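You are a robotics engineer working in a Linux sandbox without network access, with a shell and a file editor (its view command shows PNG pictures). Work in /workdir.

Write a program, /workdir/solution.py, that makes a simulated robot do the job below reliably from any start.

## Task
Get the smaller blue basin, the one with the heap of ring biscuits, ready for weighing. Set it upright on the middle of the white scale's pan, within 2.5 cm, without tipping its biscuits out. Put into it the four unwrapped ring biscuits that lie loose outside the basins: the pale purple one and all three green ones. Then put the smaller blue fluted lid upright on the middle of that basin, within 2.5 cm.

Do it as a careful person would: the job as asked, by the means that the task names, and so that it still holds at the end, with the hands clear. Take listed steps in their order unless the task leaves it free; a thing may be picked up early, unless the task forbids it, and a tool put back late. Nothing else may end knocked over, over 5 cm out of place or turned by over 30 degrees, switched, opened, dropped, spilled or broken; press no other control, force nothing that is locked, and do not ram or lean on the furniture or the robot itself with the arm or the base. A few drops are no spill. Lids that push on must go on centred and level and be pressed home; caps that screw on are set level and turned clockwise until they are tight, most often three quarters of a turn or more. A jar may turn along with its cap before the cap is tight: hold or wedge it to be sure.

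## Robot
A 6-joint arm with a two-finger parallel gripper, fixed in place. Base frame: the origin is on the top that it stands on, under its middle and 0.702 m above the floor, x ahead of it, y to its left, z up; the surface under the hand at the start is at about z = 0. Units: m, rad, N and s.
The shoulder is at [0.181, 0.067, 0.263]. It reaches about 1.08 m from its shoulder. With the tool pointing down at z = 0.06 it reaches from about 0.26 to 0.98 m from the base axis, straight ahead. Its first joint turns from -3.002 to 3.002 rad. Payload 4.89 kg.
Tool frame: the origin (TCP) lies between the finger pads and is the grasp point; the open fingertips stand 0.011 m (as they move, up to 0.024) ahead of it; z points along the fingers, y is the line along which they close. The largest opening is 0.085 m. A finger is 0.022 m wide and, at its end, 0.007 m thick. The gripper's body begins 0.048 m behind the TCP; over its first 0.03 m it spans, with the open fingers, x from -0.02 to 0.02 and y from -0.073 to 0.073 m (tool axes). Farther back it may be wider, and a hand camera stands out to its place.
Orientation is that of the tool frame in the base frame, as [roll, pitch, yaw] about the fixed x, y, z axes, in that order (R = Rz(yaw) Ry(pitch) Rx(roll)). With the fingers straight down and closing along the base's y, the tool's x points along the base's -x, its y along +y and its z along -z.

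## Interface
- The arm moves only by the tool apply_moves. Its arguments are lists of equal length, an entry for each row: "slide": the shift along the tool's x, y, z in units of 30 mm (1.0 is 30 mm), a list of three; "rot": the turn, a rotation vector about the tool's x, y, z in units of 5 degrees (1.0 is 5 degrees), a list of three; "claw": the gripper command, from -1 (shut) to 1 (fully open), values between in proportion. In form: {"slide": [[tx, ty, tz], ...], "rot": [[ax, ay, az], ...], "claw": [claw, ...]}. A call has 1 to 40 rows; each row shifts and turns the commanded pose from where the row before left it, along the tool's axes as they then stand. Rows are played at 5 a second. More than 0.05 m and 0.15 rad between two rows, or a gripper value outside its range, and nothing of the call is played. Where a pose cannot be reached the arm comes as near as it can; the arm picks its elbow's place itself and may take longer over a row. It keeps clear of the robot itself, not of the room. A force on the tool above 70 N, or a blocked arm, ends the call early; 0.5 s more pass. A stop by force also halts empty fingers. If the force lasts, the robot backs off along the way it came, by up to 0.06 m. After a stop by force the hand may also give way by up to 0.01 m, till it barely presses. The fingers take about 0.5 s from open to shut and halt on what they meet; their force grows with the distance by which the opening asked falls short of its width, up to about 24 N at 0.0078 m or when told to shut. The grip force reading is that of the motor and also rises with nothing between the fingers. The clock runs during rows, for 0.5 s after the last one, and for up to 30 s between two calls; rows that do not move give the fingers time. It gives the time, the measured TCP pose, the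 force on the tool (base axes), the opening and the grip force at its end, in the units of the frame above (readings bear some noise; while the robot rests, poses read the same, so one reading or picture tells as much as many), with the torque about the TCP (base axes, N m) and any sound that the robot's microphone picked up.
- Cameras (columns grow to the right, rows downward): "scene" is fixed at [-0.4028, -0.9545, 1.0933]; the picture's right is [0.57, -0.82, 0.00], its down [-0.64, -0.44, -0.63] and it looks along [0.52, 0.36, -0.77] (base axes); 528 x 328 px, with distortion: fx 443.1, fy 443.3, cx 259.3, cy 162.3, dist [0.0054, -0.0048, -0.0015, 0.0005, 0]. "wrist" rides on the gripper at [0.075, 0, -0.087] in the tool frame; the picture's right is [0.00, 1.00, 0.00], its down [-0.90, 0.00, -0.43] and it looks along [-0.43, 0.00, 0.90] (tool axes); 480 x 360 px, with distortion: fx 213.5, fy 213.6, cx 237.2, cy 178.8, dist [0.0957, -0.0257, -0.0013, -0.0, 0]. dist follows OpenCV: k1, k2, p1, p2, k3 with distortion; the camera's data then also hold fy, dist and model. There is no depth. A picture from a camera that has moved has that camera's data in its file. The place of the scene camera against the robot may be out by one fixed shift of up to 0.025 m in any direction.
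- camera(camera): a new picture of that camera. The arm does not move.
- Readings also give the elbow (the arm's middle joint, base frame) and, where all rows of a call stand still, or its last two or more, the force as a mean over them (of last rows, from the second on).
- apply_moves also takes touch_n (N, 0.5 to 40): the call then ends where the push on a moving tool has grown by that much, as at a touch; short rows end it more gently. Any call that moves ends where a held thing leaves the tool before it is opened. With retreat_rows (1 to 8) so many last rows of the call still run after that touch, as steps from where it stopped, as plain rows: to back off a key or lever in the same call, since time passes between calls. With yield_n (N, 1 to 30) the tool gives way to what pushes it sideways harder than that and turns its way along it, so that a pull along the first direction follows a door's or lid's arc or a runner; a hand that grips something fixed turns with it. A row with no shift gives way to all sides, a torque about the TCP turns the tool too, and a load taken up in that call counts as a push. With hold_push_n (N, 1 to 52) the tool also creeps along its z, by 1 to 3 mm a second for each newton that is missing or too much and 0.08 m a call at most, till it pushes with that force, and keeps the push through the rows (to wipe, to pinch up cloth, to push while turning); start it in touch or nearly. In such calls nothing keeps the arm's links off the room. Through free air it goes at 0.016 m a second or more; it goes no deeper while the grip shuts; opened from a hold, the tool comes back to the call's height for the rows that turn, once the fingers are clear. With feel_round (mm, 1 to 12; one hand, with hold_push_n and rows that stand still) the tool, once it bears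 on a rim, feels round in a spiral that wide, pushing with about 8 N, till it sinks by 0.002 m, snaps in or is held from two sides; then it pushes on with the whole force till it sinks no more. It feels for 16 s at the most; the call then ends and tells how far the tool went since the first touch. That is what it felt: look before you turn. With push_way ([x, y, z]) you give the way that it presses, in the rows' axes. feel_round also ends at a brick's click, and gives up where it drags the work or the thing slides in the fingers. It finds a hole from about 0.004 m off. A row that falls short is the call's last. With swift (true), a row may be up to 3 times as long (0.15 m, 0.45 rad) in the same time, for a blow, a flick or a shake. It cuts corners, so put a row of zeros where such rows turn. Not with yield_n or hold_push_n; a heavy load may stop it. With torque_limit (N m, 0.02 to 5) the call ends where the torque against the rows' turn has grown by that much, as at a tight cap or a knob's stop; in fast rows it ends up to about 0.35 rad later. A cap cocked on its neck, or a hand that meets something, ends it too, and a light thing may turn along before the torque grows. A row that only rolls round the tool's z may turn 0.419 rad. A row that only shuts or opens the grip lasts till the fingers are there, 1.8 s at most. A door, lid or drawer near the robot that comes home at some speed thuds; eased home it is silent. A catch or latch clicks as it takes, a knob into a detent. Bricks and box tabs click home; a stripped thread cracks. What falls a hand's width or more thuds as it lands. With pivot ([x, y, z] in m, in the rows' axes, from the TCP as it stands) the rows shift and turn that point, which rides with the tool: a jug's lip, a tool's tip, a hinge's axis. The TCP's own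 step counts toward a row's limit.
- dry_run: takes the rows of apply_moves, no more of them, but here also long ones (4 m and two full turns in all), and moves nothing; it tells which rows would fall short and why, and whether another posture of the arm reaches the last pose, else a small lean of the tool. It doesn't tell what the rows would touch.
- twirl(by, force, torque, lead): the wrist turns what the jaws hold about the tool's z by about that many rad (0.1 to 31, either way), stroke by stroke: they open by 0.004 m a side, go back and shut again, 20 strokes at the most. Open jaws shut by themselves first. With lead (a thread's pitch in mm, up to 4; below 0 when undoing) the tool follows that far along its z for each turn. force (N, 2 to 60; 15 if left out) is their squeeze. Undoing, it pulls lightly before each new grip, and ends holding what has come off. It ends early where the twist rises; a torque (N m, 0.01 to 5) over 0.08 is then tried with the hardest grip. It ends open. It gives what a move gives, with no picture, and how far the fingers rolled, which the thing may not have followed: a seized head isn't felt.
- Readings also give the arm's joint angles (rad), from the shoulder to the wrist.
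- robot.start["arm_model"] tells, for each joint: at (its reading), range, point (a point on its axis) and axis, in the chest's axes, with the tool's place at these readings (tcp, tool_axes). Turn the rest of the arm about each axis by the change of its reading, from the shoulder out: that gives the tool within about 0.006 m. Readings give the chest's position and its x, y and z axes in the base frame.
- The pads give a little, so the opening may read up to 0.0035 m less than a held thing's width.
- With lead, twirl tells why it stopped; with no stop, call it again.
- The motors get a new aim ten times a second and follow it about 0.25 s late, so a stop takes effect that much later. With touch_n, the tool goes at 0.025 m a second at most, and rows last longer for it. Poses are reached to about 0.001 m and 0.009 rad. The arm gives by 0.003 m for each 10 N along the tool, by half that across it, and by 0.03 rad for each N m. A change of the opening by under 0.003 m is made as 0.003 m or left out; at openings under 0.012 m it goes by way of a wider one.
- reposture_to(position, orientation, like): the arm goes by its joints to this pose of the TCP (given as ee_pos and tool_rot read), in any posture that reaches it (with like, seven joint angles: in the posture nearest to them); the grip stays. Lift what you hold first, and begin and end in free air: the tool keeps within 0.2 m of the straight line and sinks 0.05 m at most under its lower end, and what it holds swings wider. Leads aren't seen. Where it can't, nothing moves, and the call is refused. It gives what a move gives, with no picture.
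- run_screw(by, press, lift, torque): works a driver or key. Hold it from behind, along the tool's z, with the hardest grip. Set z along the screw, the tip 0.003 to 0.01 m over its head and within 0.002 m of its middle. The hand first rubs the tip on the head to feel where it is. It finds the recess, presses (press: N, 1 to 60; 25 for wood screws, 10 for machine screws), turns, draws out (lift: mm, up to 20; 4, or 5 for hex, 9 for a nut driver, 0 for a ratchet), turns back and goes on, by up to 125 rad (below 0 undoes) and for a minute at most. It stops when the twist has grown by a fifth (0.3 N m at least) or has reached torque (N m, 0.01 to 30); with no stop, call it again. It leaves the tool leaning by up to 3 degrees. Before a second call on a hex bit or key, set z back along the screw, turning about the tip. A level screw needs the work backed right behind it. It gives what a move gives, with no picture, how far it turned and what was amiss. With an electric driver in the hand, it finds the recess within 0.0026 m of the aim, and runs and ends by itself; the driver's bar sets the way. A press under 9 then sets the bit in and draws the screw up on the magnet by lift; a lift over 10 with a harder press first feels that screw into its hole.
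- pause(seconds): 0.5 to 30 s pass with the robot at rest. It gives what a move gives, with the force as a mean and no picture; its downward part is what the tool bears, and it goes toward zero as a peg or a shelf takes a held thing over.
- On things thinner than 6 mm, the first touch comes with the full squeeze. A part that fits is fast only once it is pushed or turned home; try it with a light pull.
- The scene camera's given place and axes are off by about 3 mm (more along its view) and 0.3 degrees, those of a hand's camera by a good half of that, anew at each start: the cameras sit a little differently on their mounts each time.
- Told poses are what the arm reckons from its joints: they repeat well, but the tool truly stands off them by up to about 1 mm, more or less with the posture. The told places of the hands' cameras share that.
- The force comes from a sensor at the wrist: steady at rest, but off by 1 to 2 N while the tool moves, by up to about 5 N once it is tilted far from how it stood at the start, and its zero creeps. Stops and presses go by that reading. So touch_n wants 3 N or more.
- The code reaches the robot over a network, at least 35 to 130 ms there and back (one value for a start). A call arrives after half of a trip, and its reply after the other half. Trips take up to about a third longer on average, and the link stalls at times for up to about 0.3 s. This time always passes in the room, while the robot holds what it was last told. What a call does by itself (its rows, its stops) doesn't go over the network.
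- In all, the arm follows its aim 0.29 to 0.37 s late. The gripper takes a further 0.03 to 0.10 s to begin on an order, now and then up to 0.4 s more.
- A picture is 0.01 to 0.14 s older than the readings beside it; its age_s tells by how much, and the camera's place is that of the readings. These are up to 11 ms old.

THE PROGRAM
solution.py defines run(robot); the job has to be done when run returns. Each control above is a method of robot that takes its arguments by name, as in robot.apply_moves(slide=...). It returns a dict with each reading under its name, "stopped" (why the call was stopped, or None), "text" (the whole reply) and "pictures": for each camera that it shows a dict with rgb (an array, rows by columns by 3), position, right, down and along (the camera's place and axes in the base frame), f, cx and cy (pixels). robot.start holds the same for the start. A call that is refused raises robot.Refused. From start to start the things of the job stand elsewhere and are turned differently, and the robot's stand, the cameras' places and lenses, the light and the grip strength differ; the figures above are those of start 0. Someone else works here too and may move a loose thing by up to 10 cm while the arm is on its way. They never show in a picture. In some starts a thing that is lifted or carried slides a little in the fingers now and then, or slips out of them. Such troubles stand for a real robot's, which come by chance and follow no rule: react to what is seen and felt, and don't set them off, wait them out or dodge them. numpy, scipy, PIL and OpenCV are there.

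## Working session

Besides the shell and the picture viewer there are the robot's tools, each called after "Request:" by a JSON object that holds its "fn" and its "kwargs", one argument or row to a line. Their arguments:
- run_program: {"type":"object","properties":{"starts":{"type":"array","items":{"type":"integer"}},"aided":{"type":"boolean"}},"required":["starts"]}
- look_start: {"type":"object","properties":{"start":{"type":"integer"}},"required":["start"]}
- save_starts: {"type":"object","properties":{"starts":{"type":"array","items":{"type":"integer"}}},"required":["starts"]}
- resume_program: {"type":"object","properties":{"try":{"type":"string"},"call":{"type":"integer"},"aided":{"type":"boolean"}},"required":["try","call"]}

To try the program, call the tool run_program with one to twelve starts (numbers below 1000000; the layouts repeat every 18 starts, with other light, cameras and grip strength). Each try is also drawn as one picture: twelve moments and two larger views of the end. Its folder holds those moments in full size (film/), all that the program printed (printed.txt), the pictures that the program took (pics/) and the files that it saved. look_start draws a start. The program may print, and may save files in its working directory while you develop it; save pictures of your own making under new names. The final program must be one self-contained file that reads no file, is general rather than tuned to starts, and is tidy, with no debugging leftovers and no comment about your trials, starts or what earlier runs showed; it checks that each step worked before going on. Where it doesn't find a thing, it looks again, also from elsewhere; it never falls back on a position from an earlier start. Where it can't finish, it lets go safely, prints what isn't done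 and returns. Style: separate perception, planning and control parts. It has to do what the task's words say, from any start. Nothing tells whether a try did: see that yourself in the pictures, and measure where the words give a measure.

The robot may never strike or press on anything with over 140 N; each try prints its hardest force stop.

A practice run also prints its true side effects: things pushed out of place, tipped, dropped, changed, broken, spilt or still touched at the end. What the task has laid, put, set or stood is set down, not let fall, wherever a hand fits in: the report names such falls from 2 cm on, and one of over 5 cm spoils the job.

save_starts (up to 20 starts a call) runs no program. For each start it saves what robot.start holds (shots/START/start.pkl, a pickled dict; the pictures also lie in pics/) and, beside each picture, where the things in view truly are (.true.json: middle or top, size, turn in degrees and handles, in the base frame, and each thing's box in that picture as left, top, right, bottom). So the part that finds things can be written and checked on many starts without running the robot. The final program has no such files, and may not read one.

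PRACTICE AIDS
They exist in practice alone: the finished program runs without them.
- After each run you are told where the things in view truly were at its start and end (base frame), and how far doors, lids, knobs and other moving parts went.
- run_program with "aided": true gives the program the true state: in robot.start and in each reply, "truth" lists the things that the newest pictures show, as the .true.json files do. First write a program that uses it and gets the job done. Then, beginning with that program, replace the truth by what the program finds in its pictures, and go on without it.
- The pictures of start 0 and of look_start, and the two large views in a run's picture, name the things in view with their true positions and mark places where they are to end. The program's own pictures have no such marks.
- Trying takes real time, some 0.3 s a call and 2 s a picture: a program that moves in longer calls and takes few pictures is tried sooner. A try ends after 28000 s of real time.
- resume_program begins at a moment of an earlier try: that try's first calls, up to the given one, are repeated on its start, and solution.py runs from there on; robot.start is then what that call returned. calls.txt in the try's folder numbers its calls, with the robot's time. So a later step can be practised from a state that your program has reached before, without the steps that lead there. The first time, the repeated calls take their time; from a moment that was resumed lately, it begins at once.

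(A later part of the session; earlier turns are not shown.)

```bash
cd /workdir && ls runs | tail -20 && wc -l src/*.py dev/*.py && cat src/a_head.py src/e_job.py
```

```text
008_start0
008_start12
008_start17
009_start0
009_start17
010_start0
010_start12
010_start17
010_start3
011_start12
011_start17
011_start3
012_start1
012_start12
012_start17
012_start7
013_start1
013_start15
013_start7
013_start8
   215 src/a_head.py
   195 src/b1_camera.py
   286 src/b2_finders.py
    72 src/b3_table.py
   295 src/c_plan.py
   142 src/d_control.py
   423 src/e_job.py
  1249 dev/aided_v1.py
    10 dev/b2_truth.py
    38 dev/base.py
    18 dev/cam.py
    28 dev/data.py
     8 dev/edit.py
    35 dev/exp_grip.py
    11 dev/kintest.py
    18 dev/masktest.py
    55 dev/mock.py
    13 dev/montage.py
    36 dev/replay.py
    40 dev/replay_lid.py
    35 dev/roommap.py
    27 dev/stereo.py
    15 dev/test_heap.py
    56 dev/test_locate.py
    32 dev/test_rings.py
    60 dev/trace.py
  3412 total
"""Set the small basin on the scale, put the four loose ring biscuits into it and lid it.

The file has five parts: geometry and the things' shapes, perception (what the pictures
show), planning (where the hand may go), control (moving the arm) and the job itself.
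Lengths are in metres, angles in radians and places in the robot's base frame.
"""
import copy
from collections import Counter
from dataclasses import dataclass

import cv2
import numpy as np
from scipy import ndimage
from scipy.optimize import least_squares
from scipy.spatial import cKDTree
from scipy.spatial.transform import Rotation


class Unfinished(Exception):
    """The job cannot be carried on."""


class Setback(Exception):
    """A step went wrong in a way that a new look and another attempt may mend."""


class NoWay(Setback):
    """None of a step's poses can be reached clear of the room."""


class Bump(Setback):
    """The arm was stopped where the air was taken to be free."""


# ======================================================================================
# Geometry and the things' shapes
# ======================================================================================

UP = np.array([0.0, 0.0, 1.0])


def norm(vectors):
    return np.linalg.norm(vectors, axis=-1)


def wrapped(angle, period=2 * np.pi):
    """The angle brought into half a period on either side of zero."""
    return (angle + period / 2) % period - period / 2


def heading(angle):
    """Level unit vectors that point along the angles."""
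    return np.stack([np.cos(angle), np.sin(angle), np.zeros_like(angle)], axis=-1)


def turn(vector):
    """The matrices of rotation vectors."""
    vector = np.asarray(vector, float)
    return Rotation.from_rotvec(vector.reshape(-1, 3)).as_matrix().reshape(vector.shape + (3,))


@dataclass(frozen=True)
class Frame:
    """A place with axes (the matrix's columns): of a thing's foot, or of the tool."""
    origin: np.ndarray
    axes: np.ndarray

    @classmethod
    def level(cls, origin, yaw):
        return cls(np.array(origin, float), turn(yaw * UP))

    @property
    def yaw(self):
        return np.arctan2(self.axes[1, 0], self.axes[0, 0])

    @property
    def tilt(self):
        return np.arccos(min(1.0, abs(self.axes[2, 2])))

    def place(self, points):
        """Points of this frame, in the outer frame."""
        return np.asarray(points, float) @ self.axes.T + self.origin

    def local(self, points):
        """Points of the outer frame, in this frame."""
        return (np.asarray(points, float) - self.origin) @ self.axes

    def __matmul__(self, inner):
        return Frame(self.place(inner.origin), self.axes @ inner.axes)

    def inverse(self):
        return Frame(self.local(np.zeros(3)), self.axes.T)

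    def shifted(self, by):
        return Frame(self.origin + by, self.axes)

    def backed_off(self, distance):
        """The frame moved against its own z: for the tool, away from its work."""
        return self.shifted(-distance * self.axes[:, 2])

    def levelled(self):
        return Frame.level(self.origin, self.yaw)


HALF_TURN = Frame.level(np.zeros(3), np.pi)


def hand_frame(origin, yaw, pitch=0.0, roll=0.0):
    """The tool pointing down with its x along yaw, then turned about its own y and x."""
    axes = turn(yaw * UP) @ np.diag([1.0, -1.0, -1.0]) @ turn([0, pitch, 0]) @ turn([roll, 0, 0])
    return Frame(np.array(origin, float), axes)


def box_outline(half_x, half_y, corner, spacing=0.005):
    """Points round a rectangle with rounded corners, anticlockwise."""
    arc = np.linspace(0, np.pi / 2, 12)
    parts = [heading(arc + k * np.pi / 2)[:, :2] * corner
             + np.multiply(signs, (half_x - corner, half_y - corner))
             for k, signs in enumerate([(1, 1), (-1, 1), (-1, -1), (1, -1)])]
    return evenly_spaced(np.vstack(parts), spacing)


def evenly_spaced(corners, spacing=0.005):
    """Points at even steps round a closed polygon."""
    loop = np.vstack([corners, corners[:1]])
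    along = np.concatenate([[0], np.cumsum(norm(np.diff(loop, axis=0)))])
    steps = np.linspace(0, along[-1], int(along[-1] / spacing), endpoint=False)
    return np.column_stack([np.interp(steps, along, loop[:, k]) for k in range(2)])


def mirrored(quarter):
    """The closed polygon whose first quarter is given, anticlockwise."""
    half = np.vstack([quarter, np.multiply(quarter, (-1, 1))[::-1]])
    return np.vstack([half, -half])


def outside_box(points, halves):
    """How far points lie outside a rectangle round the origin; below zero within it."""
    return (np.abs(np.asarray(points)[..., :2]) - halves).max(axis=-1)


def distance_from_stretch(points, first, last):
    """How far points lie from the straight stretch between two places, as seen from above."""
    offsets, stretch = (points - first)[:, :2], (last - first)[:2]
    return norm(offsets - np.clip(offsets @ stretch / (stretch @ stretch), 0, 1)[:, None] * stretch)


def at_height(points, z):
    return np.column_stack([points, np.full(len(points), z)])


@dataclass(frozen=True, eq=False)
class Shape:
    """A flat-footed thing in its own frame: origin under its middle, y along its length."""
    name: str
    outline: np.ndarray     # the edge seen from above
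    edge_z: float           # the height of that edge
    shell: np.ndarray       # points all over its surface

    @property
    def halves(self):
        return np.abs(self.outline).max(axis=0)

    def edge(self, frame):
        """The outline of the thing that stands at a frame."""
        return frame.place(at_height(self.outline, self.edge_z))


TABLE_Z = 0.003                         # between the bare top and the cloths on it

BASIN_RIM_Z = 0.068
BASIN_LEDGE_Z = 0.061                   # the lid rests on this step inside the rim
BASIN_FLOOR_Z = 0.003
BASIN_FLOOR = (0.049, 0.073)            # half widths, as are the next two
BASIN_MOUTH = (0.057, 0.086)
BASIN_RECESS = (0.0655, 0.095)
BASIN_PINCH = np.array([0.0627, 0.0, 0.0542])       # the TCP when a long wall is held
BASIN_PINCH_LEAN = np.radians(35)                   # it brings the outer fingertip under the flange
BASIN_PINCH_WIDTH = 0.015
BASIN_OUTLINE = evenly_spaced(mirrored([
    (0.0805, 0.0), (0.0805, 0.083), (0.078, 0.094), (0.071, 0.103), (0.060, 0.109),
    (0.045, 0.116), (0.025, 0.120), (0.005, 0.1215)]))
BASIN = Shape("basin", BASIN_OUTLINE, 0.067, np.vstack(
    [at_height(BASIN_OUTLINE, BASIN_RIM_Z), at_height(box_outline(*BASIN_RECESS, 0.014), BASIN_RIM_Z)]
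    + [at_height(box_outline(*np.add(BASIN_FLOOR, np.subtract(BASIN_MOUTH, BASIN_FLOOR) * part), 0.012),
                 BASIN_LEDGE_Z * part) for part in np.linspace(0, 1, 8)]))

LID_KNOB_Z = 0.043                      # the top of the knob
LID_DOME_Z = 0.028                      # the top of the dome round the knob
LID_KNOB_WIDTH = 0.026
LID = Shape("lid", box_outline(0.064, 0.094, 0.012), 0.002, np.vstack(
    [at_height(box_outline(0.064 * part, 0.094 * part, 0.012 * part), z)
     for part, z in [(1.0, 0.0), (0.88, 0.015), (0.7, 0.025), (0.45, LID_DOME_Z), (0.15, LID_KNOB_Z)]]))

PAN_Z = 0.043                           # the pan's height over the table
SCALE_OUTLINE = evenly_spaced(np.vstack([
    heading(np.linspace(0, np.pi, 24))[:, :2] * (0.081, 0.078) + (0.0, 0.0145),
    [(-0.077, -0.114), (-0.074, -0.121), (-0.067, -0.1245), (0.067, -0.1245), (0.074, -0.121), (0.077, -0.114)]]))
SCALE = Shape("scale", SCALE_OUTLINE, -0.018, np.vstack(        # its origin is the middle of the pan's top
    [at_height(SCALE_OUTLINE * part, z) for part, z in [(1.0, -0.018), (0.9, 0.0), (0.6, 0.0), (0.3, 0.0)]]))

RING_RADIUS = 0.018
RING_HEIGHT = 0.015
RING = Shape("ring biscuit", heading(np.arange(12) * np.pi / 6)[:, :2] * RING_RADIUS, RING_HEIGHT / 2, np.vstack(
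    [heading(np.arange(24) * np.pi / 12) * radius + z * UP
     for radius, z in [(0.012, 0.0), (RING_RADIUS, RING_HEIGHT / 2), (0.012, RING_HEIGHT)]]))

CAMERA_PLACE = np.array([0.075, 0.0, -0.087])       # in the tool frame
CAMERA_SLANT = np.arcsin(0.43)                      # of its view, toward the fingers
WIDEST_OPENING = 0.085


def fingertip_reach(opening):
    """How far the fingertips stand ahead of the TCP; they swing forward as they shut."""
    return np.sqrt(0.05715 ** 2 - (opening / 2 - 0.0049) ** 2) - 0.032


class Pilot:
    """Takes the hand to the best of a step's options, clear of what is known of the table."""
    TRAVEL_MARGIN = 0.025
    CARRY_MARGIN = 0.018

    def __init__(self, arm, planner, table):
        self.arm = arm
        self.planner = planner
        self.table = table

    def reach(self, options, margin, without=(), load=None):
        """Go to the first frame of the best option that is wholly in reach; return its frames.

        The things in `without` are left out of account for the options themselves. On the
        way there they count, unless the hand has a load.
        """
        balls, relief = hand_balls(self.arm.gap), self.table.relief.padded()
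        at_work = Obstacles(relief, self.table.solids(*without))
        if load:
            balls, on_the_way, room = np.vstack([balls, load.balls()]), at_work, self.CARRY_MARGIN
        else:
            on_the_way, room = Obstacles(relief, self.table.solids()), self.TRAVEL_MARGIN
        ranked = self.planner.rank(self.arm.frame, options, balls, at_work, margin)[:12]
        for frames in ranked:
            paths = self.planner.routes(self.arm.frame, frames[0], balls, on_the_way, room, bool(load))
            for path in paths[:24 // len(ranked)]:
                if self.arm.can_follow(np.vstack([path, self.arm.line(*frames)[1:]])):
                    if load:
                        self.arm.carry(path, step=0.035 if load.shape is RING else 0.025)
                    else:
                        self.arm.follow(path)
                    return frames
        raise NoWay("there is no clear way for the arm")

    def note_bump(self):
        """Take something to stand right under those links that are not over bare table."""
        links = self.planner.kinematics.solve(self.arm.line())[2][0]
        self.table.bumps.append(links[self.table.relief.crowding(links[:, :2]) > 0.5] - LINK_RADIUS * UP)


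# ======================================================================================
# The job
# ======================================================================================

class Scout:
    """Moves the hand camera about to find things, and keeps the table's record up to date."""
    HIGH = 0.5          # the camera's height for an overview, which clears all on the table
    CLOSE = 0.27

    def __init__(self, arm, planner, pilot, table):
        self.arm = arm
        self.planner = planner
        self.pilot = pilot
        self.table = table
        self.base = planner.kinematics.base * (1, 1, 0)
        self.overviewed = []
        self.surveyed = False

    def survey(self, wanted):
        """Map the surroundings of everything that the job needs before the hand goes low."""
        self._look_at_scene()
        raised = self.arm.line(self.arm.frame.shifted(UP * (self.HIGH - 0.1 - self.arm.frame.origin[2])))
        if raised[1, 2] > raised[0, 2] and self.arm.can_follow(raised):
            self.arm.follow(raised)
        self.find(SCALE, self.HIGH)
        rings = [ring for colour, count in wanted.items() for ring in self.table.likely_rings([colour])[:count]]
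        places = [ring.frame.origin for ring in rings] + [frame.origin for frame in self.table.places.values()]
        while places:
            places.sort(key=lambda place: -norm(place - self.arm.frame.origin))
            self._map_around(places.pop())
        self.surveyed = True

    def find(self, shape, height=CLOSE):
        """The frame of a thing, from a look of its own or after a search, unless that is known."""
        if shape in self.table.checked:
            return self.table.places[shape]
        for _ in self._wider_looks(self.table.places.get(shape)):
            if shape in self.table.places and self._check(shape, height):
                return self.table.places[shape]
        raise Unfinished(f"the {shape.name} was not found")

    def find_ring(self, colours):
        """A loose, unwrapped ring of one of the colours from a close look, after a search if need be; or None."""
        first_guess = next((ring.frame for ring in self.table.likely_rings(colours, most_doubt=1.2)), None)
        for looks in self._wider_looks(first_guess):
            while guesses := self.table.likely_rings(colours, most_doubt=min(1.2 + 0.1 * looks, 2.0)):
                if ring := self._check_ring(guesses[0]):
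                    return ring
        return None

    def glance(self, shape, guess, load=None):
        """A thing's frame from where the hand is, past its load if it has one, or None."""
        picture = self.arm.picture().without([load.shell(self.arm.frame)] if load else [], 5)
        return FINDERS[shape].confirm([picture], guess)

    def glance_at_ring(self, ring):
        """The ring as seen from where the hand is, or None."""
        found = find_rings([self.arm.picture()], ring.frame.origin[2])
        return next((other for other in found if other.distance(ring.frame.origin) < 0.012), None)

    def _check(self, shape, height):
        """Look at the recorded place of a thing; correct the record, or strike the thing off."""
        if height < self.HIGH:
            self._map_around(self.table.places[shape].origin)
        guess = self.table.places[shape]
        pictures = self._take_pair(guess.origin, height)
        del self.table.places[shape]
        if frame := FINDERS[shape].search(pictures, guess):
            self.table.note(shape, frame)
            self.table.checked.add(shape)
        points, noise = self._map(pictures, guess.origin, height)
        if frame and shape is BASIN:
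            self.table.heap = Heap.seen(frame, pictures[0], points, noise)
        return frame is not None

    def _check_ring(self, guess):
        """Look at the recorded place of a ring; return the unwrapped ring that is there, or None."""
        place = guess.frame.origin
        self._map_around(place)
        pictures = self._take_pair(place, self.CLOSE)
        self._map(pictures, place, self.CLOSE)
        self.table.rings = [ring for ring in self.table.rings if ring is not guess]
        near = [ring for ring in self._note_rings(pictures) if ring.distance(place) < 0.05]
        self.table.passed_over += [ring.frame.origin for ring in near if not ring.bare]
        near = [ring for ring in near if ring.bare and ring.colour == guess.colour]
        return min(near, key=lambda ring: ring.distance(place), default=None)

    def _wider_looks(self, last_seen):
        """Yield the count of looks taken: at once, and after each of a series of ever wider ones round a frame."""
        middle = (last_seen or self.table.places.get(BASIN) or self.arm.frame).origin * (1, 1, 0)
        places = [middle, *middle + 0.3 * heading(np.arange(6) * np.pi / 3)]
        yield 0
        for looks, place in enumerate(places, 1):
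            if 0.25 < norm(place - self.base) < 1.1 and self._overview(place):
                if looks in (1, 4):
                    self._look_at_scene()
                yield looks
        self._look_at_scene()
        yield len(places) + 1

    def _look_at_scene(self):
        self._note_all([self.arm.picture("scene")])

    def _map_around(self, place):
        """Take an overview of a place, and of furniture near the arm's way to it, unless that is done."""
        if all(norm((place - done)[:2]) > 0.18 for done in self.overviewed):
            self._overview(place * (1, 1, 0))
        for _ in range(4):
            frontier = self.table.relief.furniture_frontier()
            for done, radius in [(self.base, 0.25)] + [(done, 0.1) for done in self.overviewed]:
                frontier = frontier[norm((frontier - done)[:, :2]) > radius]
            distances = distance_from_stretch(frontier, self.base, place)
            if not np.any(distances < 0.22) or not self._overview(frontier[distances.argmin()]):
                break

    def _overview(self, target):
        """Map a place from high up; return whether the camera could get there."""
        try:
            pictures = self._take_pair(target, self.HIGH)
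        except NoWay:
            return False
        self._map(pictures, target, self.HIGH)
        return True

    def _take_pair(self, target, height):
        """Two pictures of a place, taken side by side."""
        options = self.planner.view_options(target, height, baseline=0.02 + 0.08 * height)
        _, beside = self.pilot.reach(options, margin=0.04)
        first = self.arm.picture()
        self.arm.go(beside)
        return [first, self.arm.picture()]

    def _map(self, pictures, target, height):
        """Add a pair to the relief, and an overview's things to the record; return its points."""
        if height >= self.HIGH:
            self.overviewed.append(target)
            self._note_all(pictures)
        points, noise = stereo_points(*pictures)
        self.table.absorb(pictures[0], points, noise)
        return points, noise

    def _note_all(self, pictures):
        for shape in (SCALE, BASIN, LID):
            guess = self.table.places.get(shape)
            in_view = guess is None or pictures[0].shows(shape.edge(guess)).mean() > 0.8
            if in_view and shape not in self.table.checked and (frame := FINDERS[shape].search(pictures, guess)):
                self.table.note(shape, frame)
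        self._note_rings(pictures)

    def _note_rings(self, pictures):
        pictures = [self.table.rest_of(picture, 2) for picture in pictures]
        found = [ring for ring in find_rings(pictures) if self.table.beyond_mouth(ring.frame.origin) > 0]
        self.table.note_rings(found, pictures)
        return found


class Handler:
    """Takes things up and sets them down again, by sight and by touch."""
    LIFT = 0.028                # of a load over what it is taken from or set on
    BASIN_OPENING = 0.042
    LID_OPENING = LID_KNOB_WIDTH + 0.02
    RING_OPENING = 2 * RING_RADIUS + 0.02

    def __init__(self, arm, planner, pilot, scout, table):
        self.arm = arm
        self.planner = planner
        self.pilot = pilot
        self.scout = scout
        self.table = table
        self.load = None

    def set_basin_on_scale(self):
        basin, scale = self.table.places[BASIN], self.table.places[SCALE]
        self.arm.open(self.BASIN_OPENING)
        _, grip, berth = self.pilot.reach(self.planner.basin_options(basin, scale), 0.006, without=[BASIN])
        self._take(BASIN, grip, BASIN_PINCH_WIDTH)
        self.arm.carry(self.arm.line(self.arm.frame.shifted(self.LIFT * UP)), step=0.012)
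        self._carry_to(berth.shifted(self.LIFT * UP))
        seen = self.scout.glance(SCALE, scale, self.load)
        if seen is None:
            self.table.checked.discard(SCALE)
            self._carry_to(self.load.taken_at.shifted((PAN_Z + self.LIFT) * UP))
            raise Setback("the scale is not where it was")
        self.table.places[SCALE] = seen
        self._set_down(seen @ scale.inverse() @ berth, self.BASIN_OPENING)

    def take_ring(self, ring):
        self.arm.open(self.RING_OPENING)
        grip = self.pilot.reach(self.planner.ring_options(ring.frame), 0.012, without=[ring])[-1]
        seen = self.scout.glance_at_ring(ring)
        if seen is None:
            raise Setback("the ring biscuit is not where it was")
        grip = grip.shifted(seen.frame.origin - ring.frame.origin)
        self.arm.go(grip.backed_off(0.018))
        if self.arm.feel_toward(grip.backed_off(-0.014)) > 0.02:
            raise Setback("the fingers met something over the table")
        swing = fingertip_reach(2 * RING_RADIUS) - fingertip_reach(self.RING_OPENING)
        self.arm.go(self.arm.frame.backed_off(swing + 0.0025))
        self.arm.grip_gently(2 * RING_RADIUS)
        self.table.rings.remove(ring)
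        self.load = Load(RING, grip.inverse() @ seen.frame, self.arm.frame, ring.colour)

    def lay_ring_in_basin(self):
        basin = self.table.places[BASIN]
        self.table.checked.discard(BASIN)
        self.arm.go(self.arm.frame.shifted(self.LIFT * UP), step=0.015)
        options = self.planner.drop_options(basin, self.table.heap.relief, self.load.in_hand)
        over, rest = self.pilot.reach(options, 0.006, [self.table.heap], self.load)
        seen = self.scout.glance(BASIN, basin, self.load)
        if seen is None or norm((seen.origin - basin.origin)[:2]) > 0.01:
            raise Setback("the basin is not where it was")
        self.arm.go(rest.shifted(0.02 * UP), step=0.02)
        self.arm.feel_toward(rest.shifted(-0.02 * UP), step=0.002)
        self._release(self.arm.gap + 0.008)
        self.arm.go(over)

    def put_lid_on_basin(self):
        lid, basin = self.table.places[LID], self.table.places[BASIN]
        self.arm.open(self.LID_OPENING)
        _, grip, seat = self.pilot.reach(self.planner.lid_options(lid, basin), 0.006, without=[LID])
        self._take(LID, grip, LID_KNOB_WIDTH)
        self.table.checked.discard(BASIN)
        start, way_out, berth = self.arm.frame, self.planner.way_out(lid, basin), seat @ self.load.in_hand
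        rise = max(seat.origin[2] - start.origin[2], 0.02) + self.LIFT
        self.arm.go(start.shifted(0.045 * UP), start.shifted(0.06 * UP + way_out), start.shifted(rise * UP + way_out),
                    step=0.015)
        if held := self.scout.glance(LID, self.arm.frame @ self.load.in_hand):
            self.load.in_hand = self.arm.frame.inverse() @ held
        seat = berth @ self.load.in_hand.inverse()
        self._carry_to(seat.shifted(self.LIFT * UP))
        seen = self.scout.glance(BASIN, basin, self.load)
        if seen is None:
            raise Setback("the basin is not where it was")
        self._set_down(seen @ basin.inverse() @ seat, self.LID_OPENING)

    def let_go(self):
        """Set what is held down on bare table, let go and draw back."""
        for move in (self._carry_to_bare_table, self._lower, self._draw_back):
            try:
                move()
            except Setback as setback:
                print(f"While letting go, {setback}.")

    def _take(self, shape, grip, width):
        """From the hover frame, look once more and grip the thing."""
        planned_for = self.table.places[shape]
        seen = self.scout.glance(shape, planned_for)
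        self.table.note(shape, seen or planned_for)
        if seen is None or norm(seen.origin - planned_for.origin) > 0.015:
            raise Setback(f"the {shape.name} is not where it was")
        grip = seen @ planned_for.inverse() @ grip
        self.arm.go(grip.backed_off(0.03))
        if self.arm.feel_toward(grip, step=0.004) > 0.007:
            raise Setback(f"the fingers met something on their way to the {shape.name}")
        self.arm.grip_firmly(width)
        self.load = Load(shape, grip.inverse() @ seen, self.arm.frame)

    def _load_itself(self):
        """What the record holds of the load, which is no obstacle to it."""
        return [self.load.shape, self.table.heap] if self.load.shape is BASIN else [self.load.shape]

    def _carry_to(self, frame):
        self.pilot.reach([(0, [frame])], 0.01, self._load_itself(), self.load)

    def _set_down(self, frame, opening):
        """Lower the load onto a frame till it is borne, let go and draw back."""
        self.arm.go(frame.shifted(0.02 * UP), step=0.012)
        if self.arm.feel_toward(frame.shifted(-0.02 * UP)) < 0.002:
            raise Setback(f"nothing bore the {self.load.shape.name}")
        self._release(opening)
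        self.arm.go(self.arm.frame.backed_off(0.06))

    def _release(self, opening):
        """Open the fingers, and record where the load is to be looked for."""
        load, self.load = self.load, None
        if load:
            frame, fell = (self.arm.frame @ load.in_hand).levelled(), self.arm.held_width is None
            if fell:
                frame = frame.shifted((TABLE_Z - frame.origin[2]) * UP)
            if load.shape is RING:
                self.table.note_ring_let_go(load.colour, frame, fell)
            else:
                self.table.note(load.shape, frame)
        self.arm.open(opening)

    def _carry_to_bare_table(self):
        if self.arm.held_width:
            self.arm.go(self.arm.frame.shifted(0.04 * UP), step=0.015)
            sagging = self.arm.frame.inverse() @ (self.arm.frame @ self.load.in_hand).shifted(-0.04 * UP)
            self.pilot.reach(self.planner.resting_options(self.arm.frame, self.load.taken_at), 0.01,
                             self._load_itself(), Load(self.load.shape, sagging, self.load.taken_at))

    def _lower(self):
        if self.arm.held_width:
            self.arm.feel_toward(self.arm.frame.shifted(-self.arm.frame.origin[2] * UP), step=0.004)

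    def _draw_back(self):
        self._release(min(max(self.arm.gap + 0.012, self.BASIN_OPENING), WIDEST_OPENING))
        self.arm.go(self.arm.frame.backed_off(0.05))


class Job:
    """Works at the first step that a look shows to be undone, till there is none."""
    RINGS = Counter(purple=1, green=3)
    MOST_ROUNDS = 25
    MOST_BUMPS = 3

    def __init__(self, robot):
        kinematics = Kinematics(robot.start)
        arm, planner = Arm(robot, kinematics), Planner(kinematics)
        self.table = Table()
        self.pilot = Pilot(arm, planner, self.table)
        self.scout = Scout(arm, planner, self.pilot, self.table)
        self.handler = Handler(arm, planner, self.pilot, self.scout, self.table)
        self.steps = [("look the table over", lambda: self.scout.surveyed, lambda: self.scout.survey(self.RINGS)),
                      ("set the basin on the scale", self._basin_is_on_scale, self.handler.set_basin_on_scale),
                      ("put the loose biscuits into the basin", lambda: not self._missing_rings(), self._add_ring),
                      ("put the lid on the basin", self._lid_is_on, self.handler.put_lid_on_basin)]
        self.steps_done = 0

    def carry_out(self):
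        try:
            for _ in range(self.MOST_ROUNDS):
                if self._work_a_round():
                    print("The job is done.")
                    return
            reason = "too many attempts failed"
        except Unfinished as unfinished:
            reason = unfinished
        self.handler.let_go()
        print(f"Stopped, as {reason}. Not done: {'; '.join(step[0] for step in self.steps[self.steps_done:])}.")

    def _work_a_round(self):
        """Do the first step that is undone, and get over a setback; return whether there was none to do."""
        try:
            for self.steps_done, (_, is_done, do) in enumerate(self.steps):
                if not is_done():
                    do()
                    return False
            return True
        except Setback as setback:
            print(f"Looking again, as {setback}.")
            if isinstance(setback, Bump):
                self.pilot.note_bump()
            if len(self.table.bumps) >= self.MOST_BUMPS:
                raise Unfinished("the arm keeps meeting things") from setback
            self.handler.let_go()
            self.table.relief.distrust()
            return False

    def _basin_is_on_scale(self):
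        """The basin is set down anew unless it is well within what the task allows, or filled and within that."""
        scale = self.scout.find(SCALE)
        return stands_on(self.scout.find(BASIN), scale, 0.012 if self._missing_rings() else 0.021)

    def _missing_rings(self):
        return self.RINGS - self.table.laid_in

    def _add_ring(self):
        missing = self._missing_rings()
        if ring := self.scout.find_ring(missing):
            self.handler.take_ring(ring)
            self.handler.lay_ring_in_basin()
        elif lost := missing - self.table.fallen_near:
            raise Unfinished(f"no loose {' or '.join(lost)} ring biscuit was found")
        else:
            print("What slipped by the basin lies nowhere outside it, so it is taken to have fallen in.")
            self.table.laid_in += missing

    def _lid_is_on(self):
        return stands_on(self.scout.find(LID), self.table.places[BASIN].shifted(BASIN_RIM_Z * UP), 0.012)


def stands_on(thing, support, within):
    """Whether a thing stands upright on the middle of a support."""
    offset = thing.origin - support.origin
    return norm(offset[:2]) < within and abs(offset[2]) < 0.015 and thing.tilt < np.radians(6)


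def run(robot):
    Job(robot).carry_out()
```

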